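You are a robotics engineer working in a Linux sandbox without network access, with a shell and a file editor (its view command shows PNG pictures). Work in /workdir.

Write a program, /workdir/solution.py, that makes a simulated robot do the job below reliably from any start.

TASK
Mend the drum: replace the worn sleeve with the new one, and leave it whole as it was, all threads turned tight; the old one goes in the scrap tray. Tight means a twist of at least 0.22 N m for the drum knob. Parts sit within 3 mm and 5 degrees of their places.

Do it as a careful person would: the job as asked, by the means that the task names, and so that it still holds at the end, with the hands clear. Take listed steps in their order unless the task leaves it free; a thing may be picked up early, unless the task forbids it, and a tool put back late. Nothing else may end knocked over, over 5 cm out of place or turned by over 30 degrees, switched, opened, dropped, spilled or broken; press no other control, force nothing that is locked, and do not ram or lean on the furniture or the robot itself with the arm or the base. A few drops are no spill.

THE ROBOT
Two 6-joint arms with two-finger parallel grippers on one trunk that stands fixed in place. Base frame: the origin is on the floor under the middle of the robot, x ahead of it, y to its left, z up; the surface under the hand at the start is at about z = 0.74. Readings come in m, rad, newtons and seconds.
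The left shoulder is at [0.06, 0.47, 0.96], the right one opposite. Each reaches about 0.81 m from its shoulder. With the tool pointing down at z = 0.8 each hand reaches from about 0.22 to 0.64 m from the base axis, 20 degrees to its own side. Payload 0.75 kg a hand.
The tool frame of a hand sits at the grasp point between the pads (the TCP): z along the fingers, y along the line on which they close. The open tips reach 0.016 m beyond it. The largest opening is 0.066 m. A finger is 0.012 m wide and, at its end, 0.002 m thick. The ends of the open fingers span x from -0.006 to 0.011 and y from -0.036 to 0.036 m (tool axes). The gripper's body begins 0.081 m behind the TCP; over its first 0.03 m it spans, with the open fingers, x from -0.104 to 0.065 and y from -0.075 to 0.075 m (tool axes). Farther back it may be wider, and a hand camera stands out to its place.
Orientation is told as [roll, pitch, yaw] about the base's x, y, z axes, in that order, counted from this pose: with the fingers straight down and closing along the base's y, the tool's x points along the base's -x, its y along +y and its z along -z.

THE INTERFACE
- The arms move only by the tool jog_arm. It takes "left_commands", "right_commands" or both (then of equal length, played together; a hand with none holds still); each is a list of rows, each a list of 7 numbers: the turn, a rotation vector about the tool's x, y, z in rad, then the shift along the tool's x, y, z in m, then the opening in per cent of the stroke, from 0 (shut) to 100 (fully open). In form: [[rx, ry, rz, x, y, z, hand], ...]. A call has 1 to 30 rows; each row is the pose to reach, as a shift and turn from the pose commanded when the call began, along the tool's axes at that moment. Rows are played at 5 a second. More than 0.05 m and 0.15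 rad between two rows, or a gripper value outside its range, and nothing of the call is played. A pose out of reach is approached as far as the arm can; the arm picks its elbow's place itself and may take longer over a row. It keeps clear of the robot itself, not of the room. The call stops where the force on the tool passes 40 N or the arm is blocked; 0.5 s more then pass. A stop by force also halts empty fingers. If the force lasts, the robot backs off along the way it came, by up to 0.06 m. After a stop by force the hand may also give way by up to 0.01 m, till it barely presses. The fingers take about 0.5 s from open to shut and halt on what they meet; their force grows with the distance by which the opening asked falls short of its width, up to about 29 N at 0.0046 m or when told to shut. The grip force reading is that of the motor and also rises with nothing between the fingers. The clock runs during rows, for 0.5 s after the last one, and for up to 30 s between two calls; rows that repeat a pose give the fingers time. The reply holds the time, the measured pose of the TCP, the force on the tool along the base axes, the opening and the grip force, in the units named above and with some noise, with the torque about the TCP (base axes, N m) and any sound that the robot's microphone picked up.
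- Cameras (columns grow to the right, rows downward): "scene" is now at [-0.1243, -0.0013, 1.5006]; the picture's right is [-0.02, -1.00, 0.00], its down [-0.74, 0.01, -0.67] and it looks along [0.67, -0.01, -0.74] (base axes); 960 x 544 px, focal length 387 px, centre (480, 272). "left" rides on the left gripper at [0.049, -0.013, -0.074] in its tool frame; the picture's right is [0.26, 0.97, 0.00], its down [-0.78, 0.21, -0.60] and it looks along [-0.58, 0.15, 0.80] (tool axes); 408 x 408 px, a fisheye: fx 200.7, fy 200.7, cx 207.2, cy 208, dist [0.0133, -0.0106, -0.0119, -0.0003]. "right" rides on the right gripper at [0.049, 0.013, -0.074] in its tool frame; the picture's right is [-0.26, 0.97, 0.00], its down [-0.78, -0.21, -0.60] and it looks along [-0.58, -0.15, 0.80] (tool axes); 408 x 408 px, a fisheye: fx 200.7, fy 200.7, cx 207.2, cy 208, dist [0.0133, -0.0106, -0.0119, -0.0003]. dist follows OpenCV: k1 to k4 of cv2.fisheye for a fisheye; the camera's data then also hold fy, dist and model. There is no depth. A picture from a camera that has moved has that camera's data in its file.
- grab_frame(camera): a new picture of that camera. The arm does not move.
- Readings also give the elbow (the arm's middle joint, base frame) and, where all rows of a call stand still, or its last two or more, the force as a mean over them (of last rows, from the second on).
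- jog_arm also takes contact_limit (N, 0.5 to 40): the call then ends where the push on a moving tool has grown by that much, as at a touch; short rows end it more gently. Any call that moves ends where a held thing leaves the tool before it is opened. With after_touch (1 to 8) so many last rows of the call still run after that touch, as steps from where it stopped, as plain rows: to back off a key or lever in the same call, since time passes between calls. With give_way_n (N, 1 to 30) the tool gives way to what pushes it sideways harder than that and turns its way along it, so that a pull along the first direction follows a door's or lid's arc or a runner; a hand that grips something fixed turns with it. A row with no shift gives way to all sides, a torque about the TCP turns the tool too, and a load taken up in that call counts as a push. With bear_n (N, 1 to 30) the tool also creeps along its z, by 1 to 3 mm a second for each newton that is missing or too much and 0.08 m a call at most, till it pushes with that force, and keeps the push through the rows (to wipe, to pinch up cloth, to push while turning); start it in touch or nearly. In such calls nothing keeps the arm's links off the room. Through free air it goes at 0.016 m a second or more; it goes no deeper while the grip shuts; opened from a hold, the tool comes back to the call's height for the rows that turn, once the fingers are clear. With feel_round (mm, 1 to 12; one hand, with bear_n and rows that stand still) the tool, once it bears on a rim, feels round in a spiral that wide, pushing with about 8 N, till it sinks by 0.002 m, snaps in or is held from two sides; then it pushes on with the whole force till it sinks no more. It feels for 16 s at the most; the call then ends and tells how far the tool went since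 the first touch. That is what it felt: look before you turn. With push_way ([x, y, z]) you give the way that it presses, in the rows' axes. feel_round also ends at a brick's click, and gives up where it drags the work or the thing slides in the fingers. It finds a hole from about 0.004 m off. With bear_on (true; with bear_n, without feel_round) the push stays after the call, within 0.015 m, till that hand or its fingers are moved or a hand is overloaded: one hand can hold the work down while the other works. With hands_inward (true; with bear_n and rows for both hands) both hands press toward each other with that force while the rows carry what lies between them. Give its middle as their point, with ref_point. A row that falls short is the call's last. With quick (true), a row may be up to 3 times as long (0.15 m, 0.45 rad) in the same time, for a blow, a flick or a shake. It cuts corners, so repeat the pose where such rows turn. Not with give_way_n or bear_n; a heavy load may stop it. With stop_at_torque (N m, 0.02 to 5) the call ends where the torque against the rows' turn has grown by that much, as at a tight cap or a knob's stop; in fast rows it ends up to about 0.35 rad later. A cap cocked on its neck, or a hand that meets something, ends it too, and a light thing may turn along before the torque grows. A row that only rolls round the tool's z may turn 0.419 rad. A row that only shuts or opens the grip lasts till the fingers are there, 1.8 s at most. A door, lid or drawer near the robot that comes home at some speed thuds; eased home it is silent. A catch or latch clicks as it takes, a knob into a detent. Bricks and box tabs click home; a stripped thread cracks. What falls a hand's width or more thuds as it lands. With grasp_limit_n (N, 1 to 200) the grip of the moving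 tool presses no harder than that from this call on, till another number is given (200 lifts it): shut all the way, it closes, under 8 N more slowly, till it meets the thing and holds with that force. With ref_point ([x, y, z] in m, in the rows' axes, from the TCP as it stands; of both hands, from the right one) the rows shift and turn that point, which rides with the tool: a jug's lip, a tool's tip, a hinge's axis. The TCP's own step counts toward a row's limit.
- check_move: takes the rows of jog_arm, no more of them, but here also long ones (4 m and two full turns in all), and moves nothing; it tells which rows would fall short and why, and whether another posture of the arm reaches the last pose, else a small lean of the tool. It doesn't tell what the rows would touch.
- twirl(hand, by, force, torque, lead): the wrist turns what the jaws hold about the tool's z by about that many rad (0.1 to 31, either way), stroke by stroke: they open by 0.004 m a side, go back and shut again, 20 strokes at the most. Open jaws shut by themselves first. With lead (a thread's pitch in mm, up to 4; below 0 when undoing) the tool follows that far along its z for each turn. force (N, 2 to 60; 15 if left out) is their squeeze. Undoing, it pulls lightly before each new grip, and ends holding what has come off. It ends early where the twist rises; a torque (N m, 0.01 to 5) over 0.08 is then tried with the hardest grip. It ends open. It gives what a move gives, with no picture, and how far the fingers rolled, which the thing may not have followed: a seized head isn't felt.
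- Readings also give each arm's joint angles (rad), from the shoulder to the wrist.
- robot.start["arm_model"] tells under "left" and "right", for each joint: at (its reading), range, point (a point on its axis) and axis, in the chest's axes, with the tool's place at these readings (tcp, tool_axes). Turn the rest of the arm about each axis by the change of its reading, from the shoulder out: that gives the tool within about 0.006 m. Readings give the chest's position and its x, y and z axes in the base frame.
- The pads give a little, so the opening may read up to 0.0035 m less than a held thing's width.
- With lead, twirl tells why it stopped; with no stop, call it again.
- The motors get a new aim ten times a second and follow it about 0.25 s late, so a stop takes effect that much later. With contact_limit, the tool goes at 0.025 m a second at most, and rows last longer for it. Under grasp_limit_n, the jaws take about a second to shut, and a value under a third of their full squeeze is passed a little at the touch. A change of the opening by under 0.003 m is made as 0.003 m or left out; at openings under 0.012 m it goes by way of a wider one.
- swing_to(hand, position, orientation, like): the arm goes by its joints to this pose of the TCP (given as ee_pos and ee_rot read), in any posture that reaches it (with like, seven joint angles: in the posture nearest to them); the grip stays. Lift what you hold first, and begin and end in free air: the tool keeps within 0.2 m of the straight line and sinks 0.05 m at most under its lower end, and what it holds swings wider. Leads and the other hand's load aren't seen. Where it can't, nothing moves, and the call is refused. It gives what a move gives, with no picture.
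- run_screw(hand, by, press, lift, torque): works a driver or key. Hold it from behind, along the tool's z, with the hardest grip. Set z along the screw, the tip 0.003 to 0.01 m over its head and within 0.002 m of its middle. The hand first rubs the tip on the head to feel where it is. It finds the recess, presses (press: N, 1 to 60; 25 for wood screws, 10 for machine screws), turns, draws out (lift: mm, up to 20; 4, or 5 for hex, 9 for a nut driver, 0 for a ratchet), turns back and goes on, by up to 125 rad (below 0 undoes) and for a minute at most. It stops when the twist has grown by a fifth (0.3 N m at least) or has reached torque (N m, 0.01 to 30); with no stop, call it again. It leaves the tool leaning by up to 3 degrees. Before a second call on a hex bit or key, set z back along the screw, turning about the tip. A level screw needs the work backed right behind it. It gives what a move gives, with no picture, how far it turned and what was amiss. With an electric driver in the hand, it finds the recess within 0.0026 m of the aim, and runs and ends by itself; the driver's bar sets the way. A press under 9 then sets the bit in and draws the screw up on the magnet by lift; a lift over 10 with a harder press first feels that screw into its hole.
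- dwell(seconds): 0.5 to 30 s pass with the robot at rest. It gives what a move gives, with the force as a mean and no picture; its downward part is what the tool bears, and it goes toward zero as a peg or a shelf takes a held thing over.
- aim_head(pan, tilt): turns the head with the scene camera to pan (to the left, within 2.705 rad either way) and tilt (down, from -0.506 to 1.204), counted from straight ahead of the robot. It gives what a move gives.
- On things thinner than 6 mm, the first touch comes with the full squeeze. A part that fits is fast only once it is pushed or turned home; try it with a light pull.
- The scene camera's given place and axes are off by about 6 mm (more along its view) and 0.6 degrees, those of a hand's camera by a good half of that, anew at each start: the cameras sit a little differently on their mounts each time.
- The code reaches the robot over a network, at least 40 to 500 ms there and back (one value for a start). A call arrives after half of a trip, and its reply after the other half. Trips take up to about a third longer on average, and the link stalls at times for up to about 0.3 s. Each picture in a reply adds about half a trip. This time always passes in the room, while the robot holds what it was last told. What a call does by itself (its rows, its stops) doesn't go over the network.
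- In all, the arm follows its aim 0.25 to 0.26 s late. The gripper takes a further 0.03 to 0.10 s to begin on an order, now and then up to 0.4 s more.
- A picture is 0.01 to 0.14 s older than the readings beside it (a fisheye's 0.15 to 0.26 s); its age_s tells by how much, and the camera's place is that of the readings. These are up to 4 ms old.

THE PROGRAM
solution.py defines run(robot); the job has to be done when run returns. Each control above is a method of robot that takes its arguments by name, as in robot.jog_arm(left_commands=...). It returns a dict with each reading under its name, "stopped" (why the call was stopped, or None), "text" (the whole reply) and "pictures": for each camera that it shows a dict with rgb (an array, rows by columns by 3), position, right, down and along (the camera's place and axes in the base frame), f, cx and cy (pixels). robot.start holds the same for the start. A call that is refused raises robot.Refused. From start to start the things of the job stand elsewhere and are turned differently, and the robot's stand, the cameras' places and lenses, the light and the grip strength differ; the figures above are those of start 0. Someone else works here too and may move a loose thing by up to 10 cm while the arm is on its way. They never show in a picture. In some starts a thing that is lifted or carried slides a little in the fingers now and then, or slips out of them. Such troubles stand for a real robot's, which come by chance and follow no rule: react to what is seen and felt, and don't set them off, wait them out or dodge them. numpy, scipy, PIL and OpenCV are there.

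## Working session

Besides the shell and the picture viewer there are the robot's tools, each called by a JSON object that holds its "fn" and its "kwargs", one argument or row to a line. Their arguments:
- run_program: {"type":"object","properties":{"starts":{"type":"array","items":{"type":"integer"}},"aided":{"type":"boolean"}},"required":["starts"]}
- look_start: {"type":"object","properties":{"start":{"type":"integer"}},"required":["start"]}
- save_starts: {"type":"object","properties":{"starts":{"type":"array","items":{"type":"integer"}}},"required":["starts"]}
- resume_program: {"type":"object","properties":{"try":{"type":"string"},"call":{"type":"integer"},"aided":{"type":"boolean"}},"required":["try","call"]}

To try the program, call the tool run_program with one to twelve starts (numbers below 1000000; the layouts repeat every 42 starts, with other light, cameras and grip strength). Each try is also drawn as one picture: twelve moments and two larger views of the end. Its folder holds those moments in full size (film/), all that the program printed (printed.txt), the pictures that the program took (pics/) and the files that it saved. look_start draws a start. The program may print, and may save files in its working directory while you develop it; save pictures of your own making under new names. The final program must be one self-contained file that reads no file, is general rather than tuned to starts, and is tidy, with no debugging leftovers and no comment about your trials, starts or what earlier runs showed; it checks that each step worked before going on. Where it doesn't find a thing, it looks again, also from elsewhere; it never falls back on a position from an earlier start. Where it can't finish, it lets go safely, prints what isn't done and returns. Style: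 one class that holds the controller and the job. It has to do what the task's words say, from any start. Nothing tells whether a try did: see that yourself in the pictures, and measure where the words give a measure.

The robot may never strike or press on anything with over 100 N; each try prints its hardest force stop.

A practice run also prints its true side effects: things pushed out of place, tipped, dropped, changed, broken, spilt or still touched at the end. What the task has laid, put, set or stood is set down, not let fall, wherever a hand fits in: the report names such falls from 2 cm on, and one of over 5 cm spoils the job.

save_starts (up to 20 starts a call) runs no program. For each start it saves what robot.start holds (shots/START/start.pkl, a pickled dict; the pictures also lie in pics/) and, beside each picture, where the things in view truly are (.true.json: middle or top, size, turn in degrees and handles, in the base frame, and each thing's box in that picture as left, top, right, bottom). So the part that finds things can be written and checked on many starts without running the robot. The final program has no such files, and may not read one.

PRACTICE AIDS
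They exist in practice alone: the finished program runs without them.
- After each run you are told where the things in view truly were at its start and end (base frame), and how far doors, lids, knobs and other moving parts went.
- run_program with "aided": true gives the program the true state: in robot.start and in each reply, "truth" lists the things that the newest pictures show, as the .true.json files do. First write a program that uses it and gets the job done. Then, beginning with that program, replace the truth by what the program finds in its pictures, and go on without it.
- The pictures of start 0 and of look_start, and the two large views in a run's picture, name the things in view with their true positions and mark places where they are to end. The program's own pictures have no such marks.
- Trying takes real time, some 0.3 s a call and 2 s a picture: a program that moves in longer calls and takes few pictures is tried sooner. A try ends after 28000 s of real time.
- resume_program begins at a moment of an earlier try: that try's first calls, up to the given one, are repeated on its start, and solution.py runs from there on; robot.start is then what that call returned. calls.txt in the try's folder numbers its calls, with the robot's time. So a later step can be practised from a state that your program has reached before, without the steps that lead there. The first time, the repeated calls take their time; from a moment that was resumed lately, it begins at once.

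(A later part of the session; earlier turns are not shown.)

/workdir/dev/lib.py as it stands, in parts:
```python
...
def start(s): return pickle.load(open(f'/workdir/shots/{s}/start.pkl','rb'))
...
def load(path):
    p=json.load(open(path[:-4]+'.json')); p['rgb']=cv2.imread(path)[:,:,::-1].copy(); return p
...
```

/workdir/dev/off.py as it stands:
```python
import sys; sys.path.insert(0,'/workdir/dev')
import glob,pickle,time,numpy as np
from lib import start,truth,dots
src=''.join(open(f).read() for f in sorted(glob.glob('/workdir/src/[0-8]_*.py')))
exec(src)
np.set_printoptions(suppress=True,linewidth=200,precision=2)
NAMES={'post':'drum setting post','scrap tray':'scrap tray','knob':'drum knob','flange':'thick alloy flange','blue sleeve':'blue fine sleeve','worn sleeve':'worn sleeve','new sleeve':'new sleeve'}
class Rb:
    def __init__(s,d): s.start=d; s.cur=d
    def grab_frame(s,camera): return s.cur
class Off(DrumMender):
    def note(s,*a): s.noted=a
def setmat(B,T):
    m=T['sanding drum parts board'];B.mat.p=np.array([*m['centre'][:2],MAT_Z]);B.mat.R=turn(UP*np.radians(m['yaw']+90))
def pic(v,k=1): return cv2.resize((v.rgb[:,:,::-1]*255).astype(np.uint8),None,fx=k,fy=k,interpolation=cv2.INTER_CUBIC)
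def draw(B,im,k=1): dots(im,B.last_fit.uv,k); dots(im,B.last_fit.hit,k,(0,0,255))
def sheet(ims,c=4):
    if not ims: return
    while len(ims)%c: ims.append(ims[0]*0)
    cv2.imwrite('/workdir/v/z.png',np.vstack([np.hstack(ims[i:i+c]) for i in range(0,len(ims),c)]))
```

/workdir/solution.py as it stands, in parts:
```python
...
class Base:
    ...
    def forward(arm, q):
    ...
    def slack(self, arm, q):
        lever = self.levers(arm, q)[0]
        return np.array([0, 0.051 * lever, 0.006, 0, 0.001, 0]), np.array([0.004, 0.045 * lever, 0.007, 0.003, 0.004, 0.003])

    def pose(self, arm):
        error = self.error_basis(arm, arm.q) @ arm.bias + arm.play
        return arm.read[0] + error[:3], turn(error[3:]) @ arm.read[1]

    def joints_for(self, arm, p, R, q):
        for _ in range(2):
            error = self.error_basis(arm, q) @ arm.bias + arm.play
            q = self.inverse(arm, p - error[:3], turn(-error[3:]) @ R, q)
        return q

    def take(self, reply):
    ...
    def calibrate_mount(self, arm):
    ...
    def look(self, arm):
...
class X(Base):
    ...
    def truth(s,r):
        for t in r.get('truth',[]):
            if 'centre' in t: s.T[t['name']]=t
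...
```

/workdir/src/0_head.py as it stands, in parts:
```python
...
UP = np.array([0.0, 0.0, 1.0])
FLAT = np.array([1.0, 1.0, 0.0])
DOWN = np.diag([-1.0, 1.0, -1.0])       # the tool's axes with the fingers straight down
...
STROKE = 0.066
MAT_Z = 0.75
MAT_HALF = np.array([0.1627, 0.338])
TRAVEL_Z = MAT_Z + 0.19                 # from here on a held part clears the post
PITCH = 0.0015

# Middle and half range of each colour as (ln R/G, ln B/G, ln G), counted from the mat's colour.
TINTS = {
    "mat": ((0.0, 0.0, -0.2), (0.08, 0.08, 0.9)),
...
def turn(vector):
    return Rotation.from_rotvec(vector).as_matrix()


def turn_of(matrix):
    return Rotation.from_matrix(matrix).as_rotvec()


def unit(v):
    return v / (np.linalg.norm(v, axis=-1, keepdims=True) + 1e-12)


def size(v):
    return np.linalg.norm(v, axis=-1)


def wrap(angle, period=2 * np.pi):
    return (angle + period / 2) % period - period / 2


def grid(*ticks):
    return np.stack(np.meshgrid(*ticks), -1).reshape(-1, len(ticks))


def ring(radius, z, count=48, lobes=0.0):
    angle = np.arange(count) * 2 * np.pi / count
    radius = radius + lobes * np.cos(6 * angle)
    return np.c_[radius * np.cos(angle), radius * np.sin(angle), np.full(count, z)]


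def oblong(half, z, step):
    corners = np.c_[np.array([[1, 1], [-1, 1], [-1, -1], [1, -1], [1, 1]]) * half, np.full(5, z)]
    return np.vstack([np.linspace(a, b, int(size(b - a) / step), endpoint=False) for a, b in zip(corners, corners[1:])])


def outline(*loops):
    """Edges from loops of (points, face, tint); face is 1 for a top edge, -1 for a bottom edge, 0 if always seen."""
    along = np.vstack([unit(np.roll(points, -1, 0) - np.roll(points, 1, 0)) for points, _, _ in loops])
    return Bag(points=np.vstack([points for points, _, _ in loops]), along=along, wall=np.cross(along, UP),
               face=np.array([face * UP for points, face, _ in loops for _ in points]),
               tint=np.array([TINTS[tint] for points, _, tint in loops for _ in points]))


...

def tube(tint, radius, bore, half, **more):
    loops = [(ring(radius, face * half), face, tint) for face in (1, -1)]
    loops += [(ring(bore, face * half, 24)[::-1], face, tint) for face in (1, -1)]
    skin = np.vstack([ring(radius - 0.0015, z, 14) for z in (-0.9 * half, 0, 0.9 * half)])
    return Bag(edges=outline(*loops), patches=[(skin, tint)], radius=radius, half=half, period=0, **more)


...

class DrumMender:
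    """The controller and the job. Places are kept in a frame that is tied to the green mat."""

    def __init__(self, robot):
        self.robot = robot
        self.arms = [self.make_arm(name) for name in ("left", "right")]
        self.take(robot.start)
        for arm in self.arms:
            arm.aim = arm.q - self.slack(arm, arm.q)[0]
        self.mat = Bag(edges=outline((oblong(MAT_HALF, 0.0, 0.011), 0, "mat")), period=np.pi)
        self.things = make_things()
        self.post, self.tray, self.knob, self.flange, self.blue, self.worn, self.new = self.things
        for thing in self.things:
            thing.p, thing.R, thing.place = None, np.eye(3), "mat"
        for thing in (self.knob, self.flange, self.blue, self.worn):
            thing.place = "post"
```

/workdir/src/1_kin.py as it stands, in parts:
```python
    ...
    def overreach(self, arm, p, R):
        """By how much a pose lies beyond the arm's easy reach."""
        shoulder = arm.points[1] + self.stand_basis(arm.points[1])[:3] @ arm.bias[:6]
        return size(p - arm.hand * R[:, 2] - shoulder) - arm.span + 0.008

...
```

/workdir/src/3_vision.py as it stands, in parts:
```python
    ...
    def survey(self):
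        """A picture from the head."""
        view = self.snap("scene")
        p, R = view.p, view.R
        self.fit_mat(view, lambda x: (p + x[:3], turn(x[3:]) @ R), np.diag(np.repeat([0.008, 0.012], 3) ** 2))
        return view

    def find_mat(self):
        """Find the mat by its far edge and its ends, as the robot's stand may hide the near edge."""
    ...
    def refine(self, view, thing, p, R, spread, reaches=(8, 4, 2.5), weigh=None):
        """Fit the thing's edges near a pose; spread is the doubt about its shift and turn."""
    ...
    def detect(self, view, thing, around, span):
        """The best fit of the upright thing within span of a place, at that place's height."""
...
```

```bash
cd /workdir && python - <<'E'
p='src/0_head.py'; s=open(p).read()
a=s.index('def tube'); b=s.index('class DrumMender')
s=s[:a]+'''def sleeve(name, tint, seat):
    loops = [(ring(0.0258, face * 0.019), face, tint) for face in (1, -1)]
    loops += [(ring(0.0239, face * 0.019, 36)[::-1], face, tint) for face in (1, -1)]
    skin = np.vstack([ring(0.024, z, 14) for z in (-0.017, 0, 0.017)])
    return Bag(name=name, edges=outline(*loops), patches=[(skin, tint)], radius=0.0255, half=0.019, period=0,
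               seat=seat, entry=0.128, pinch=0.002, width=0.049)


def make_things():
    """Shapes of the things, about their middles.

    seat: height of the middle over the mat when on the post; entry: that height where it first meets the post;
    pinch: how far over the middle the pads take it; width: the opening then; period: the turn that repeats it.
    """
    knob = outline((ring(0.0187, 0.0105, 72, 0.0023), 1, "dark"), (ring(0.0187, -0.001, 72, 0.0023), -1, "dark"),
                   (ring(0.0076, 0.0117, 36), 0, "yellow"))
    return [
        Bag(name="post", edges=outline((ring(0.0618, 0.0, 72), 0, "grey")), radius=0.062, half=0.01, period=0,
            patches=[(ring(0.057, 0.001, 24), "grey"), (ring(0.018, 0.1, 12), "dark")]),
        Bag(name="scrap tray", edges=outline((oblong((0.06, 0.05), 0.014, 0.006), 0, "grey")),
            patches=[(np.vstack([oblong((0.056, 0.046), 0.014, 0.014), ring(0.02, 0.014, 8)]), "grey")],
            radius=0.078, half=0.014, period=np.pi),
        Bag(name="knob", edges=knob, radius=0.021, half=0.0115, period=np.pi / 3,
            patches=[(ring(0.017, 0.01, 24, 0.0023), "dark"), (ring(0.004, 0.0117, 6), "yellow")],
            seat=0.1305, entry=0.1435, pinch=0.001, width=0.0353),
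        Bag(name="flange", edges=outline((ring(0.0271, 0.005), 0, "grey"), (ring(0.0065, 0.005, 16)[::-1], 0, "grey")),
            patches=[(np.vstack([ring(0.0245, 0.005, 20), ring(0.014, 0.005, 8)]), "grey")],
            radius=0.027, half=0.005, period=0, seat=0.114, entry=0.137, pinch=0.0025, width=0.0525),
        sleeve("blue sleeve", "blue", 0.089),
        sleeve("worn sleeve", "tan", 0.051),
        sleeve("new sleeve", "red", 0.051),
    ]


'''+s[b:]
s=s.replace('PITCH = 0.0015\n','''SPINDLE_Z = MAT_Z + 0.132
PITCH = 0.0015
THREAD = 0.0095                         # how far the knob rises till it is free
LEANS = (0.0, 0.15, 0.3, 0.45, 0.6, 0.75)
''')
open(p,'w').write(s)
E
cat > src/2_motion.py <<'E'
    # ------------------------------------------------------------------ motion

    def play(self, arm, rows, aim, **options):
        """Play rows that end at the joint aim; False if they were stopped."""
        rows = [[*map(float, row), arm.opening] for row in rows]
        reply = self.robot.jog_arm(**{arm.name + "_commands": rows}, **options)
        self.take(reply)
        arm.aim = arm.q - self.slack(arm, arm.q)[0] if reply["stopped"] else aim
        self.heard(arm, reply)  #DEV
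        if arm.load and ("left the tool" in (reply["stopped"] or "") or arm.width < arm.load.width - 0.012):
            thing, arm.load = arm.load, None
            thing.place = "lost"
            raise LookupError(f"the {thing.name} slipped out of the fingers")
        return not reply["stopped"]

    def send(self, arm, aims, **options):
        p0, R0 = self.forward(arm, arm.aim)[:2]
        poses = [self.forward(arm, aim)[:2] for aim in aims]
        return self.play(arm, [np.r_[turn_of(R0.T @ R), R0.T @ (p - p0)] for p, R in poses], aims[-1], **options)

    def follow(self, arm, poses, free=True, **options):
        """Go through true poses. Each joint is aimed ahead by its sag and its friction."""
        q = arm.q
        lead = arm.aim + self.slack(arm, q)[0] - q
        aims, run = [], np.zeros(6)
        for p, R in poses:
            last, q = q, self.joints_for(arm, p, R, q)
            sag, band = self.slack(arm, q)
            run = np.where(run * (q - last) >= 0, run, 0) + q - last
            wanted = np.where(np.abs(run) > 0.001, np.sign(run) * band, np.clip(lead, -band, band))
            lead = lead + np.clip(wanted - lead, -0.03, 0.03)
            if np.abs(wanted - lead).max() > 1e-6:
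                aims.append(last + lead - sag)
                lead = lead + np.clip(wanted - lead, -0.03, 0.03)
            aims.append(q + lead - sag)
        for first in range(0, len(aims), 24):
            if not self.send(arm, aims[first:first + 24], **options):
                return False
        if free:
            arm.aim = np.where(np.abs(run) > 0.001, (arm.aim + arm.q + lead - sag) / 2, arm.aim)
        return True

    @staticmethod
    def line(start, end, step):
        shift, spin = end[0] - start[0], turn_of(end[1] @ start[1].T)
        count = int(max(size(shift) / step, size(spin) / 0.09)) + 1
        return [(start[0] + shift * k, turn(spin * k) @ start[1]) for k in np.arange(1, count + 1) / count]

    def move(self, arm, p, R, step=0.01, **options):
        return self.follow(arm, self.line(self.pose(arm), (p, R), step), **options)

    def nudge(self, arm, rise):
        """Pull up or press down from where the tool is; returns how far it rose."""
        p, R = self.pose(arm)
        self.move(arm, p + UP * rise, R, step=0.004, free=False)
        return self.pose(arm)[0][2] - p[2]

    def settle(self, arm, p, R, within=0.001):
        for _ in range(5):
            miss = self.pose(arm)[0] - p
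            if size(miss[:2]) < within and abs(miss[2]) < 0.0015 and size(turn_of(R @ self.pose(arm)[1].T)) < 0.02:
                break
            self.move(arm, p, R)
        if size(self.pose(arm)[0] - p) > 0.006:
            raise LookupError("the hand did not get to its place")

    def travel(self, arm, p, R):
        """Go to a pose, or as near as the arm reaches, passing over everything on the mat."""
        for other in self.arms:
            if other is not arm and not other.parked:
                self.park(other)
        arm.parked = False
        self.fly(arm, p, R)

    def fly(self, arm, p, R):
        def in_reach(p, R):
            while self.overreach(arm, p, R) > 0:
                p = p - 0.002 * unit((p - arm.points[1]) * FLAT)
            return p, R

        for _ in range(3):
            p0, R0 = self.pose(arm)
            stops = [(p, R)]
            if size((in_reach(p, R)[0] - p0) * FLAT) > 0.025 or size(turn_of(R @ R0.T)) > 0.4:
                a, b = (np.maximum(end, [-1, -1, TRAVEL_Z]) for end in (p0, p))
                roll = (self.roll_of(arm, p0, R0) + self.roll_of(arm, p, R)) / 2
                halfway = turn(UP * (roll - self.roll_of(arm, (a + b) / 2, R))) @ R
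                stops = [(a, R0), ((a + b) / 2, halfway), (b, R), (p, R)]
            poses = [(p0, R0)]
            for stop in stops:
                poses += self.line(poses[-1], in_reach(*stop), 0.025)
            if self.follow(arm, poses[1:]):
                return
        raise RuntimeError(f"the {arm.name} arm is blocked")

    def park(self, arm):
        p = arm.points[1] + [0.27, 0, 0.12]
        self.fly(arm, p, self.attitude(arm, p))
        arm.parked = True

    def grip(self, arm, width, **options):
        arm.opening = float(np.clip(100 * width / STROKE, 0, 100))
        self.play(arm, [np.zeros(6)], arm.aim, **options)

    def release(self, arm, width=STROKE):
        arm.load = None
        self.grip(arm, width)

    @staticmethod
    def attitude(arm, p, roll=0.0, lean=0.0):
        """The tool pointing down at p, rolled from the way out from the shoulder and leaning away from its camera."""
        x, y, _ = p - arm.points[1]
        return turn(UP * (np.arctan2(y, x) + roll)) @ turn([0, -lean, 0]) @ DOWN

    def roll_of(self, arm, p, R):
        x, y, _ = R[:, 1] @ self.attitude(arm, p)
        return np.arctan2(x, y)

E
cat > src/4_plan.py <<'E'
    # ------------------------------------------------------------------ keeping track of the things

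    def on_post(self, height):
        return self.post.p * FLAT + UP * (MAT_Z + height)

    def locate(self, view, thing):
        """Bring the place of a thing up to date; it may have been moved."""
        if thing.place == "post":
            self.locate(view, self.post)
            if thing is not self.knob:
                return
            fit = max((self.refine(view, thing, thing.p, turn(UP * yaw), [0.001, 0.001, 0.003, 0, 0, 0.15])
                       for yaw in np.arange(4) * np.pi / 12), key=lambda fit: fit.quality)
        else:
            fit = self.refine(view, thing, thing.p, thing.R, [0.004, 0.004, 0, 0, 0, 0.1])
            if thing is not self.post or fit.quality < 0.55:
                fit = self.detect(view, thing, thing.p, 0.13) or fit
        if fit.quality < 0.4:
            self.seen(view, thing, fit)  #DEV
            raise LookupError(f"the {thing.name} is not where it was")
        if thing is self.post:
            for part in self.things:
                if part.place == "post":
                    part.p = fit.p * FLAT + UP * part.p[2]
        thing.p, thing.R = fit.p, fit.R
        self.seen(view, thing, fit)  #DEV

    def take_stock(self):
        """Find all that stands on the mat with the head's camera."""
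        for arm in self.arms:
            if not arm.parked:
                self.park(arm)
        view = self.survey()
        for thing in self.things:
            if thing.place in ("mat", "lost"):
                fit = self.detect(view, thing, self.mat.p + UP * thing.half, 0.4)
                if fit:
                    thing.p, thing.R, thing.place = fit.p, fit.R, "mat"
                    self.seen(view, thing, fit)  #DEV
                elif thing.p is None or thing.place == "lost":
                    raise RuntimeError(f"the {thing.name} is nowhere to be seen")
            elif thing.p is None:
                thing.p = self.on_post(thing.seat)

    def gauge(self, arm, view):
        """Measure how the held part sits in the fingers."""
        thing, (p, R) = arm.load, self.pose(arm)
        fit = self.refine(view, thing, p + R @ thing.held[0], R @ thing.held[1], [0.004] * 3 + [0.04] * 3, (12, 8, 4, 2.5))
        if fit.quality > 0.45:
            thing.held = R.T @ (fit.p - p), R.T @ fit.R
        thing.p = p + R @ thing.held[0]
        self.seen(view, thing, fit)  #DEV

    # ------------------------------------------------------------------ planning

    @staticmethod
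    def grasp_point(thing, p, R):
        pad = np.array([0.0 if thing.period else 0.002, 0, 0.01])
        return p + UP * (thing.pinch + 0.006 * size(R[:2, 2])) - R @ pad

    def room_for(self, points, but):
        """The least gap between each of these points and what stands about."""
        gaps = [np.maximum(points[:, 0] - 0.185, points[:, 2] - 0.8)]
        columns = [(t.p, t.radius, t.p[2] + t.half) for t in self.things if t.place == "mat" and t not in but]
        if self.post not in but:
            columns.append((self.post.p, 0.03, SPINDLE_Z + 0.012))
        for p, radius, top in columns:
            gaps.append(np.maximum(size((points - p) * FLAT) - radius, points[:, 2] - top))
        return np.min(gaps, 0)

    def approach(self, arm, thing, p, lean, snap=False):
        """Tool axes with which the arm can take or leave the thing at p, or None. snap: by the knob's flats."""
        at_post = size((p - self.post.p) * FLAT) < 0.01
        but = [t for t in self.things if t is thing or size((t.p - p) * FLAT) < 0.01]
        rolls = np.linspace(-2.4, 2.4, 17)
        if snap and thing.period:
            rolls = wrap(self.roll_of(arm, p, thing.R), thing.period) + np.arange(-2, 3) * thing.period
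        for roll in sorted(rolls, key=abs):
            R = self.attitude(arm, p, roll, lean)
            tcp = self.grasp_point(thing, p, R)
            lift = SPINDLE_Z + 0.012 + thing.half - p[2] if at_post else 0.045
            if max(self.overreach(arm, tcp, R), self.overreach(arm, tcp + UP * lift, R)) < 0:
                if self.room_for(tcp + HAND @ R.T, but).min() > 0.01:
                    return R
        return None

    def free_spots(self, thing, near):
        """Places on the mat with room for the thing and a hand, the nearest first."""
        spots = grid(*[np.arange(0.04 - half, half - 0.039, 0.02) for half in MAT_HALF], [thing.half])
        spots = self.mat.p + spots @ self.mat.R.T
        spots = spots[(self.room_for(spots, [thing]) > 0.06) & (size((spots - self.post.p) * FLAT) > 0.135)]
        return spots[np.argsort(size(spots - near))]

    def target(self, thing, goal):
        return self.on_post(thing.seat) if goal == "post" else self.tray.p * FLAT + UP * (MAT_Z + 0.004 + thing.half)

    def plan(self, thing, goal):
        """The arm and lean for the thing's next trip, and the spot on the mat where that ends, if it does."""
        ways = [(arm, lean) for lean in LEANS for arm in sorted(self.arms, key=lambda arm: arm is not self.fitter)]
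        takers = [(arm, lean) for arm, lean in ways if (thing.place != "post" or arm is self.fitter)
                  and self.approach(arm, thing, thing.p, lean, True) is not None]
        if goal == "mat":
            goal = "post"
        else:
            for arm, lean in takers:
                if (goal == "tray" or arm is self.fitter and lean < 0.4) and \
                        self.approach(arm, thing, self.target(thing, goal), lean) is not None:
                    return arm, lean, None
        bringers = [(arm, lean) for arm, lean in ways if (goal == "tray" or arm is self.fitter)
                    and self.approach(arm, thing, self.target(thing, goal), lean) is not None]
        spots = self.free_spots(thing, self.post.p + 0.03 * unit(self.fitter.points[1] - self.post.p))
        for pair in sorted(((a, b) for a in takers for b in bringers), key=lambda pair: pair[0][1] + pair[1][1]):
            for spot in spots:
                if all(self.overreach(arm, spot, self.attitude(arm, spot, 0, lean)) < -0.015
                       and self.approach(arm, thing, spot, lean) is not None for arm, lean in pair):
                    return *pair[0], spot
        raise RuntimeError(f"there is no way within reach for the {thing.name}")

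E
cat > src/5_job.py <<'E'
    # ------------------------------------------------------------------ taking and leaving parts

    def close_in(self, arm, thing, lean):
        """Bring the open hand just over the thing, following it if it is moved; returns the tool's axes."""
        height = 0.08
        for _ in range(8):
            R = self.approach(arm, thing, thing.p, lean, True)
            if R is None:
                raise LookupError(f"the {thing.name} has to be taken another way")
            p, before = self.grasp_point(thing, thing.p, R), (thing.p, thing.R)
            if thing.place == "post":
                p[2] = SPINDLE_Z + 0.005
            self.travel(arm, p + UP * height, R)
            self.locate(self.look(arm), thing)
            shift, spin = size(thing.p - before[0]), abs(wrap(turn_of(thing.R @ before[1].T)[2], np.pi / 3))
            if shift < 0.004 and spin < 0.1 and height < 0.05:
                return R
            height = 0.036 if shift < 0.03 else 0.08
        raise LookupError(f"the {thing.name} does not keep still")

    def hold(self, arm, thing):
        """Check that the shut fingers have the thing."""
        if abs(arm.width - thing.width) > 0.004:
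            raise LookupError(f"the fingers missed the {thing.name}")
        p, R = self.pose(arm)
        thing.held = R.T @ (thing.p - p) * [1, 0, 1], R.T @ thing.R
        arm.load, thing.place = thing, "hand"

    def pick(self, arm, thing, lean):
        if arm.opening < 100:
            self.release(arm)
        R = self.close_in(arm, thing, lean)
        p, from_post = self.grasp_point(thing, thing.p, R), thing.place == "post"
        self.move(arm, p * FLAT + UP * min(self.pose(arm)[0][2], SPINDLE_Z + 0.025), R)
        self.move(arm, p + UP * 0.006, R)
        self.locate(self.look(arm), thing)
        if size(self.grasp_point(thing, thing.p, R) - p) > 0.008:
            raise LookupError(f"the {thing.name} has been moved")
        self.settle(arm, self.grasp_point(thing, thing.p, R), R, 0.0015)
        self.grip(arm, 0, grasp_limit_n=15 if thing.half > 0.015 else 200)
        self.say(arm, "gripped " + thing.name)  #DEV
        self.hold(arm, thing)
        self.lift(arm, from_post)

    def lift(self, arm, from_post):
        thing, (p, R) = arm.load, self.pose(arm)
        rise = SPINDLE_Z + 0.012 + thing.half - thing.p[2] if from_post else 0.02
        if not self.move(arm, p + UP * rise, R, step=0.007, free=False):
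            raise LookupError(f"the {thing.name} does not come up")
        self.gauge(arm, self.look(arm))

    @staticmethod
    def carrying_pose(arm, p, R):
        """The tool's pose near R with the held part upright at p."""
        offset, axes = arm.load.held
        R = turn(np.cross(R @ axes[:, 2], UP)) @ R
        return p - R @ offset, R

    def set_down(self, arm, spot, lean):
        """Stand the held part at a spot on the mat, or without one in the tray."""
        thing, in_tray = arm.load, spot is None
        for _ in range(4):
            p = self.target(thing, "tray") if in_tray else spot
            R = self.approach(arm, thing, p, lean)
            if R is None:
                raise LookupError("the place is out of reach")
            self.travel(arm, *self.carrying_pose(arm, p + UP * (0.09 if in_tray else 0.02), R))
            view = self.look(arm)
            self.gauge(arm, view)
            if not in_tray:
                break
            self.locate(view, self.tray)
            if size(self.target(thing, "tray") - p) < 0.008:
                p = self.target(thing, "tray")
                self.move(arm, *self.carrying_pose(arm, p + UP * 0.035, R))
                break
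        else:
            raise LookupError("the tray does not keep still")
        self.move(arm, *self.carrying_pose(arm, p - UP * 0.003, R), step=0.006, free=False)
        self.say(arm, "down")  #DEV
        self.release(arm, thing.width + 0.012)
        tcp, R = self.pose(arm)
        thing.p, thing.R, thing.place = p, np.eye(3), "tray" if in_tray else "mat"
        self.move(arm, tcp + UP * 0.045, R)
        self.locate(self.look(arm), thing)

    def put_on(self, arm, lean):
        """Slip the held part over the core or the spindle, and down till it rests."""
        thing = arm.load
        for _ in range(4):
            p = self.on_post(SPINDLE_Z - MAT_Z + 0.012 + thing.half)
            R = self.approach(arm, thing, self.on_post(thing.seat), lean)
            if R is None:
                raise LookupError("the post is out of reach")
            self.travel(arm, *self.carrying_pose(arm, p, R))
            view = self.look(arm)
            self.gauge(arm, view)
            self.locate(view, self.post)
            if size((self.post.p - p) * FLAT) < 0.004:
                break
        rest = thing.seat + (THREAD if thing is self.knob else 0)
        for offset in np.vstack([np.zeros((2, 3)), ring(0.001, 0, 6), ring(0.002, 0, 10)]):
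            self.settle(arm, *self.carrying_pose(arm, self.on_post(thing.entry + 0.004) + offset, R), 0.002)
            view = self.look(arm)
            self.gauge(arm, view)
            self.locate(view, self.post)
            self.settle(arm, *self.carrying_pose(arm, self.on_post(thing.entry + 0.003) + offset, R), 0.0005)
            self.say(arm, "over")  #DEV
            self.move(arm, *self.carrying_pose(arm, self.on_post(thing.entry - 0.007) + offset, R), step=0.003, free=False)
            self.say(arm, "peck")  #DEV
            if self.load_height(arm) < max(thing.entry - 0.003, rest + 0.001):
                break
        else:
            raise LookupError(f"the {thing.name} does not go on")
        for _ in range(3):
            self.move(arm, *self.carrying_pose(arm, self.on_post(rest - 0.003), R), step=0.006, free=False)
            self.say(arm, "seat")  #DEV
            if self.load_height(arm) < rest + 0.0015:
                break
        else:
            raise LookupError(f"the {thing.name} does not go down")
        thing.p, thing.place = self.on_post(rest), "post"
        if thing is not self.knob:
            self.release(arm)
            self.move(arm, self.pose(arm)[0] * FLAT + UP * (SPINDLE_Z + 0.025), R)

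    def load_height(self, arm):
        p, R = self.pose(arm)
        return (p + R @ arm.load.held[0])[2] - MAT_Z

    def bring(self, thing, goal):
        while thing.place != goal:
            arm, lean, spot = self.plan(thing, goal)
            self.note("PLAN", thing.name, goal, arm.name, lean, spot)  #DEV
            self.pick(arm, thing, lean)
            if spot is None and goal == "post":
                self.put_on(arm, lean)
            else:
                self.set_down(arm, spot, lean)

    # ------------------------------------------------------------------ the knob

    def knob_range(self, arm):
        """The least lean with which the arm can turn the knob, and how far it can then roll to either side."""
        p = self.on_post(self.knob.seat + THREAD + 0.006)
        for lean in LEANS:
            for limit in np.arange(2.6, 1.0, -0.1):
                R = self.attitude(arm, p, limit, lean)
                if self.overreach(arm, self.grasp_point(self.knob, p, R), R) < 0:
                    return lean, limit
        raise RuntimeError("the knob is out of reach")

    def swing(self, arm, angle, lean, step=0.4, press=0.0, **options):
        """Turn the hand about the knob's axis, anticlockwise from above; False if it was stopped."""
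        count = int(abs(angle) / (min(step, 0.1) if lean else step)) + 1
        angles = np.arange(1, count + 1) * angle / count
        if not lean:
            aim = arm.aim - np.eye(6)[5] * angle * np.sign(arm.axes[5] @ arm.tool[:, 2])
            return self.play(arm, [[0, 0, -a, 0, 0, 0] for a in angles], aim, **options)
        p, R = self.pose(arm)
        pivot = p + 0.01 * R[:, 2]
        poses = [(pivot + Q @ (p - pivot) - UP * press, Q @ R) for Q in turn(np.outer(angles, UP))]
        return self.follow(arm, poses, free=arm.opening > 0, **options)

    def seize_knob(self, arm, way):
        """Take the knob by its flats at the start of a stroke; returns the lean and the stroke's angle."""
        knob = self.knob
        lean, limit = self.knob_range(arm)
        roll = self.roll_of(arm, knob.p, self.pose(arm)[1])
        self.release(arm, 0.06)
        self.swing(arm, -way * ((limit + way * roll) // knob.period) * knob.period, lean)
        before = knob.p
        self.locate(self.look(arm), knob)
        if size((knob.p - before) * FLAT) > 0.008:
            raise LookupError("the post has been moved")
        roll = self.roll_of(arm, knob.p, self.pose(arm)[1])
        roll += wrap(self.roll_of(arm, knob.p, knob.R) - roll, knob.period)
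        R = self.attitude(arm, knob.p, roll, lean)
        self.settle(arm, self.grasp_point(knob, knob.p, R), R)
        self.grip(arm, 0, grasp_limit_n=200)
        if abs(arm.width - knob.width) > 0.004:
            raise LookupError("the fingers missed the knob")
        return lean, way * limit - roll

    def unscrew(self):
        arm, knob = self.fitter, self.knob
        self.close_in(arm, knob, max(self.knob_range(arm)[0], self.plan(knob, "mat")[1]))
        turned = 0.0
        while turned < 2 * np.pi * (THREAD + 0.003) / PITCH:
            lean, angle = self.seize_knob(arm, 1)
            press = 0.002 if turned else 0.009
            self.nudge(arm, -press)
            if not turned:
                self.swing(arm, 0.3, lean, 0.05, press)
                self.say(arm, "crack")  #DEV
                turned, angle = 0.3, angle - 0.3
            self.swing(arm, angle, lean, press=0.002)
            turned += angle
            if turned > 2 * np.pi * THREAD / PITCH:
                rise = self.nudge(arm, 0.005)
                self.say(arm, f"pull {turned / 6.283:.2f} {rise * 1e3:.1f}")  #DEV
                if rise > 0.0025:
                    p, R = self.pose(arm)
                    knob.p, knob.R = p + 0.01 * R[:, 2] - UP * knob.pinch, self.attitude(arm, p, self.roll_of(arm, p, R)) @ DOWN
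                    spot = self.plan(knob, "mat")[2]
                    self.hold(arm, knob)
                    self.lift(arm, True)
                    self.set_down(arm, spot, lean)
                    return
                self.nudge(arm, -0.001 - rise)
        raise RuntimeError("the knob does not come off")

    def screw(self):
        arm, knob = self.fitter, self.knob
        lean, limit = self.knob_range(arm)
        arm.load = None
        turned = 0
        for stroke in range(40):
            lean, angle = self.seize_knob(arm, -1)
            late = knob.p[2] - MAT_Z - knob.seat < 0.0035
            press = 0.009 if late else 0.004
            self.nudge(arm, -press)
            r0 = self.roll_of(arm, knob.p, self.pose(arm)[1])
            ok = self.swing(arm, angle, lean, 0.18 if late else 0.4, press, stop_at_torque=0.25)
            turned += self.roll_of(arm, knob.p, self.pose(arm)[1]) - r0
            self.say(arm, f"screw {turned / 6.283:.2f} z {knob.p[2] * 1e3:.1f}")  #DEV
            if not ok and late:
                break
        self.where("knob", "post")  #DEV
        self.nudge(arm, -0.009)
        for k in range(8):
            self.swing(arm, -0.02, lean, press=0.009)
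            self.say(arm, "tighten")  #DEV
        self.where("knob", "post")  #DEV
        self.release(arm)
        self.nudge(arm, 0.03)

    # ------------------------------------------------------------------ the job

    def get_ready(self):
        for arm in self.arms:
            self.calibrate_mount(arm)
            self.park(arm)
        self.take(self.robot.aim_head(pan=0.15, tilt=0.9))
        if not self.find_mat():
            raise RuntimeError("the mat is nowhere to be seen")
        self.take_stock()
        self.fitter = min(self.arms, key=lambda arm: size(arm.points[1] - self.post.p))
        for arm in sorted(self.arms, key=lambda arm: arm is self.fitter):
            way = (self.mat.p - arm.points[1]) * FLAT
            p = arm.points[1] + unit(way) * min(size(way), 0.5) + UP * 0.07
            self.travel(arm, p, self.attitude(arm, p))
            self.look(arm)

    def mend(self):
        self.get_ready()
        self.unscrew()
        for thing, goal in ((self.flange, "mat"), (self.blue, "mat"), (self.worn, "tray"), (self.new, "post"),
                            (self.blue, "post"), (self.flange, "post"), (self.knob, "post")):
            self.bring(thing, goal)
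        self.screw()
        self.park(self.fitter)
E
python - <<'E'
p='/workdir/src/0_head.py'; s=open(p).read()
s=s.replace('''
# Middle and half range''','''
# Points on the open fingers and on the gripper's body, in the tool's frame.
HAND = np.array([[x, side * y, z] for side in (-1, 1) for x in (-0.015, 0.015)
                 for y, z in ((0.036, 0.016), (0.047, -0.01), (0.06, -0.04))]
                + [[x, y, -0.075] for x in np.linspace(-0.104, 0.07, 7) for y in np.linspace(-0.075, 0.075, 5)])

# Middle and half range''',1)
open(p,'w').write(s)
p='/workdir/src/4_plan.py'; s=open(p).read()
s=s.replace('t not in but]','t.name not in but]').replace('if self.post not in but','if "post" not in but').replace('but = [t for t in','but = [t.name for t in').replace('self.room_for(spots, [thing])','self.room_for(spots, [thing.name])')
open(p,'w').write(s)
E
cat > src/9_dev.py <<'E'


import pickle, traceback
np.set_printoptions(suppress=True, linewidth=200, precision=3)
NAMES={'post':'drum setting post','scrap tray':'scrap tray','knob':'drum knob','flange':'thick alloy flange','blue sleeve':'blue fine sleeve','worn sleeve':'worn sleeve','new sleeve':'new sleeve'}
class Spy:
    def __init__(s,robot): s.r=robot; s.start=robot.start; s.Refused=robot.Refused; s.T={}; s.n=0; s.t=0; s.pics=0; s.eat(robot.start)
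    def eat(s,r):
        for t in r.get('truth',[]):
            if 'centre' in t: s.T[t['name']]=t
        s.t=r.get('time',s.t); s.last=r
    def __getattr__(s,k):
        def f(**a):
            s.n+=1; r=getattr(s.r,k)(**a); s.eat(r); return r
        return f
class Dev(DrumMender):
    def __init__(s,robot): s.out=open('notes.txt','w'); s.log=[]; super().__init__(Spy(robot))
    def note(s,*a): print(f'{s.robot.n} t{s.robot.t:.0f}',*a,file=s.out,flush=True)
    def snap(s,camera):
        v=super().snap(camera); v.k=len(s.log); s.log.append((s.robot.last['pictures'][camera],v,dict(s.robot.T))); return v
    def tr(s,c):
        m=s.robot.T.get('sanding drum parts board')
        return s.mat.p+s.mat.R@turn(-UP*np.radians(m['yaw']+90))@(np.array(c)-np.r_[m['centre'][:2],MAT_Z]) if m else np.array(c)
    def seen(s,v,th,fit):
        t=s.robot.T.get(NAMES[th.name]); o=[]
        if t: o=['true',t['centre'],t.get('yaw'),t.get('tilt')]
        if th.place=='hand': o+=['held',(th.held[0]*1e3).round(1),np.degrees(th.held[1][:2,2]).round(1)]
        s.note(f'  pic{v.k} m{v.fit.quality:.2f}',th.name,(fit.p*1e3).round(1),f'q{fit.quality:.2f}',*o)
    def heard(s,arm,r):
        extra=[l for l in r['text'].split('\n') if l and not l.startswith(('left','right','chest','head','time','stops so'))]
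        if r['stopped'] or extra: s.note('HEARD',r['stopped'],extra)
    def say(s,arm,tag):
        p,R=s.pose(arm); o=[]
        if arm.load: o=['load-post',((p+R@arm.load.held[0]-s.post.p*FLAT)*1e3).round(1)]
        s.note(tag,(p*1e3).round(1),np.degrees(R[:2,2]).round(1),f'roll {s.roll_of(arm,p,R):.3f} w',arm.width,'Fz',arm.push,'Tz',arm.twist,*o)
    def where(s,*names):
        if not s.robot.T: return
        s.robot.grab_frame(camera='scene'); T=s.robot.T
        s.note('TRUTH',*[f"{n} {T[NAMES[n]]['centre']} {T[NAMES[n]].get('yaw')} {T[NAMES[n]].get('tilt')};" for n in names])
def run(robot):
    s=Dev(robot)
    try: s.mend()
    except Exception: s.note(traceback.format_exc()); print(traceback.format_exc()[-300:])
    pickle.dump(dict(mat=(s.mat.p,s.mat.R),log=[dict(pic=p,p=v.p,R=v.R,T=T,mat_colour=v.mat_colour) for p,v,T in s.log]),open('log.pkl','wb'))
E
cat > build.sh <<'E'
#!/bin/bash
cd /workdir
if [ "$1" = final ]; then (cat src/[0-8]_*.py | grep -v '#DEV'; printf '\n\ndef run(robot):\n    DrumMender(robot).mend()\n') > solution.py; else cat src/[0-9]_*.py > solution.py; fi
python -m py_compile solution.py && wc -l solution.py
E
chmod +x build.sh; ./build.sh; cat > /tmp/t5.py <<'E'
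exec(open('/workdir/dev/off.py').read())
for s in range(40):
    d=start(s);T=truth(s);B=Off(Rb(d)); t0=time.time()
    if 'sanding drum parts board' in T: setmat(B,T)
    else: B.find_mat()
    for th in B.things:
        th.p=np.array(T[NAMES[th.name]]['centre'])
    B.post.p[2]=.76
    B.fitter = min(B.arms, key=lambda arm: size(arm.points[1] - B.post.p)); o=[s,B.fitter.name[0],np.round(B.knob_range(B.fitter),2)]
    for th,g in ((B.knob,'mat'),(B.flange, "mat"), (B.blue, "mat"), (B.worn, "tray"), (B.new, "post"),(B.blue, "post"), (B.flange, "post"), (B.knob, "post")):
        while th.place!=g:
            a,l,sp=B.plan(th,g); o+=[th.name[0].upper()+a.name[0]+(str(l)[1:] if l else '')]
            th.p,th.place=(B.target(th,g),g) if sp is None else (sp,'mat')
    print(*o,'%.1f'%(time.time()-t0))
print(B.arms[0].limits,B.arms[0].at)
E
python /tmp/t5.py
```

```text
998 solution.py
0 l [0.  2.6] Kl Fl Bl Wl Wr Nl Bl Fl Kl 0.1
1 l [0.  2.6] Kl Fl Bl Wl.15 Nl Bl Fl Kl 0.0
2 l [0.  2.6] Kl Fl Bl Wl Wr Nl Bl Fl Kl 0.1
3 r [0.  2.6] Kr Fr Br Wr Nr.3 Br Fr Kr 0.0
4 l [0.  2.6] Kl Fl Bl Wl.3 Nl Bl Fl Kl 0.0
5 l [0.  2.6] Kl Fl Bl Wl.15 Nl Bl Fl Kl 0.0
6 l [0.  2.6] Kl Fl Bl Wl.45 Nl Bl Fl Kl 0.0Traceback (most recent call last):
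  File "/tmp/t5.py", line 7, in <module>
    th.p=np.array(T[NAMES[th.name]]['centre'])
                  ~^^^^^^^^^^^^^^^^
KeyError: 'scrap tray'
```

```bash
cd /workdir && sed -i "s/        th.p=np.array(T\[NAMES\[th.name\]\]\['centre'\])/        th.p=np.array(T[NAMES[th.name]]['centre']) if NAMES[th.name] in T else B.detect(B.survey(),th,B.mat.p+UP*th.half,.4).p/" /tmp/t5.py && python /tmp/t5.py | tail -41
```

```text
Still running in the background as job /tmp/bash_jobs.1000/8f3c85d30146 (pid 2544).
```

{"fn": "run_program", "kwargs": {
  "starts": [0,1,10],
  "aided": true
}}

```text
start 0: the program ran to its end; ended at 369 s after 259 calls; force stops 0; side effects: drum top flange is still touched; picture: runs/009_start0/film.png
truly, at the start (base frame, m): drum setting post middle [0.355, 0.092, 0.816], turned -106.0 degrees; wide steel flange middle [0.355, 0.092, 0.779], turned -106.0 degrees; new sleeve middle [0.487, 0.281, 0.769], turned -104.0 degrees; blue fine sleeve middle [0.355, 0.092, 0.839], turned -106.0 degrees; thick alloy flange middle [0.355, 0.092, 0.864], turned -106.0 degrees; drum knob middle [0.355, 0.092, 0.88], turned -106.0 degrees; worn sleeve middle [0.355, 0.092, 0.801], turned -106.0 degrees; scrap tray top [0.486, -0.165, 0.754], turned -88.0 degrees; scrap tray middle [0.486, -0.165, 0.764], turned -88.0 degrees; sanding drum parts board middle [0.416, 0.082, 0.745], turned -88.0 degrees
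truly, at the end (base frame, m): drum setting post middle [0.356, 0.091, 0.816], turned -105.0 degrees; wide steel flange middle [0.356, 0.091, 0.779], turned -106.0 degrees; rubber drum core middle [0.356, 0.091, 0.82], turned -106.0 degrees; new sleeve middle [0.356, 0.091, 0.801], turned -132.0 degrees; blue fine sleeve middle [0.356, 0.091, 0.839], turned -107.0 degrees; thick alloy flange middle [0.357, 0.091, 0.871], turned -99.0 degrees; drum knob middle [0.309, 0.222, 0.761], turned 47.0 degrees; worn sleeve middle [0.484, -0.166, 0.773], turned -93.0 degrees; scrap tray top [0.486, -0.165, 0.754], turned -88.0 degrees; sanding drum parts board middle [0.416, 0.082, 0.745], turned -88.0 degrees; scrap tray middle [0.486, -0.165, 0.764], turned -88.0 degrees; sanding drum leaflet middle [0.773, -0.096, 0.873], turned -84.0 degrees
 mend
    self.bring(thing, goal)
    ~~~~~~~~~~^^^^^^^^^^^^^
  File "solution.py", line 829, in bring
    self.put_on(arm, lean)
    ~~~~~~~~~~~^^^^^^^^^^^
  File "solution.py", line 813, in put_on
    raise LookupError(f"the {thing.name} does not go down")
LookupError: the flange does not go down

start 1: the program ran to its end; ended at 302 s after 232 calls; force stops 0; side effects: drum top flange is still touched; picture: runs/009_start1/film.png
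truly, at the start (base frame, m): drum setting post middle [0.31, 0.28, 0.816], turned -149.0 degrees; wide steel flange middle [0.31, 0.28, 0.779], turned -149.0 degrees; new sleeve middle [0.332, 0.427, 0.769], turned -8.0 degrees; blue fine sleeve middle [0.31, 0.28, 0.839], turned -149.0 degrees; thick alloy flange middle [0.31, 0.28, 0.864], turned -149.0 degrees; drum knob middle [0.31, 0.28, 0.88], turned -149.0 degrees; worn sleeve middle [0.31, 0.28, 0.801], turned -149.0 degrees; scrap tray top [0.396, -0.041, 0.754], turned -94.0 degrees; scrap tray middle [0.396, -0.041, 0.764], turned -94.0 degrees; sanding drum parts board middle [0.352, 0.212, 0.745], turned -94.0 degrees; sanding drum leaflet middle [0.661, 0.032, 0.873], turned -91.0 degrees; blue work t-shirt middle [0.662, 0.529, 0.784], its own corners (two of the hem, then the upper outer ends) [[0.568, 0.521, 0.743], [0.672, 0.547, 0.742], [0.581, 0.401, 0.752], [0.593, 0.589, 0.741]], the middle of its top edge [0.772, 0.497, 0.745], 12% lying open
truly, at the end (base frame, m): drum setting post middle [0.311, 0.279, 0.816], turned -149.0 degrees; wide steel flange middle [0.311, 0.278, 0.779], turned -148.0 degrees; rubber drum core middle [0.311, 0.278, 0.82], turned -147.0 degrees; new sleeve middle [0.311, 0.278, 0.801], turned -34.0 degrees; blue fine sleeve middle [0.311, 0.278, 0.839], turned -148.0 degrees; thick alloy flange middle [0.312, 0.277, 0.871], turned -146.0 degrees; drum knob middle [0.245, 0.157, 0.761], turned -43.0 degrees; worn sleeve middle [0.396, -0.041, 0.773], turned -166.0 degrees; scrap tray top [0.396, -0.041, 0.754], turned -94.0 degrees; sanding drum parts board middle [0.352, 0.211, 0.745], turned -94.0 degrees; scrap tray middle [0.396, -0.041, 0.764], turned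 -94.0 degrees; sanding drum leaflet middle [0.661, 0.032, 0.873], turned -91.0 degrees; blue work t-shirt middle [0.662, 0.529, 0.784], its own corners (two of the hem, then the upper outer ends) [[0.568, 0.521, 0.743], [0.672, 0.547, 0.742], [0.581, 0.401, 0.752], [0.593, 0.589, 0.741]], the middle of its top edge [0.772, 0.497, 0.745], 12% lying open
 mend
    self.bring(thing, goal)
    ~~~~~~~~~~^^^^^^^^^^^^^
  File "solution.py", line 829, in bring
    self.put_on(arm, lean)
    ~~~~~~~~~~~^^^^^^^^^^^
  File "solution.py", line 813, in put_on
    raise LookupError(f"the {thing.name} does not go down")
LookupError: the flange does not go down

start 10: the program ran to its end; ended at 259 s after 188 calls; force stops 30, the hardest at 40 N; side effects: none; picture: runs/009_start10/film.png
truly, at the start (base frame, m): drum setting post middle [0.499, 0.081, 0.816], turned -67.0 degrees; wide steel flange middle [0.499, 0.081, 0.779], turned -67.0 degrees; new sleeve middle [0.458, 0.265, 0.769], turned -44.0 degrees; blue fine sleeve middle [0.499, 0.081, 0.839], turned -67.0 degrees; thick alloy flange middle [0.499, 0.081, 0.864], turned -67.0 degrees; drum knob middle [0.499, 0.081, 0.88], turned -67.0 degrees; worn sleeve middle [0.499, 0.081, 0.801], turned -67.0 degrees; scrap tray top [0.466, -0.14, 0.754], turned -92.0 degrees; scrap tray middle [0.466, -0.14, 0.764], turned -92.0 degrees; sanding drum parts board middle [0.413, 0.111, 0.745], turned -92.0 degrees; sanding drum leaflet middle [0.729, 0.024, 0.873], turned -92.0 degrees
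truly, at the end (base frame, m): drum setting post middle [0.499, 0.081, 0.816], turned -66.0 degrees; wide steel flange middle [0.499, 0.081, 0.779], turned -66.0 degrees; new sleeve middle [0.459, 0.265, 0.769], turned -44.0 degrees; blue fine sleeve middle [0.499, 0.08, 0.839], turned -67.0 degrees; thick alloy flange middle [0.499, 0.081, 0.864], turned -68.0 degrees; drum knob middle [0.499, 0.081, 0.884], turned -100.0 degrees; worn sleeve middle [0.499, 0.081, 0.801], turned -67.0 degrees; scrap tray top [0.466, -0.14, 0.754], turned -92.0 degrees; sanding drum parts board middle [0.413, 0.111, 0.745], turned -92.0 degrees; sanding drum leaflet middle [0.729, 0.024, 0.873], turned -92.0 degrees; scrap tray middle [0.466, -0.14, 0.764], turned -92.0 degrees; blue work t-shirt middle [0.712, 0.43, 0.784], its own corners (two of the hem, then the upper outer ends) [[0.618, 0.422, 0.743], [0.722, 0.448, 0.742], [0.631, 0.301, 0.752], [0.643, 0.489, 0.741]], the middle of its top edge [0.822, 0.398, 0.745], 12% lying open
tion.py", line 871, in seize_knob
    self.settle(arm, self.grasp_point(knob, knob.p, R), R)
    ~~~~~~~~~~~^^^^^^^^^^^^^^^^^^^^^^^^^^^^^^^^^^^^^^^^^^^
  File "solution.py", line 286, in settle
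    raise LookupError("the hand did not get to its place")
LookupError: the hand did not get to its place
```

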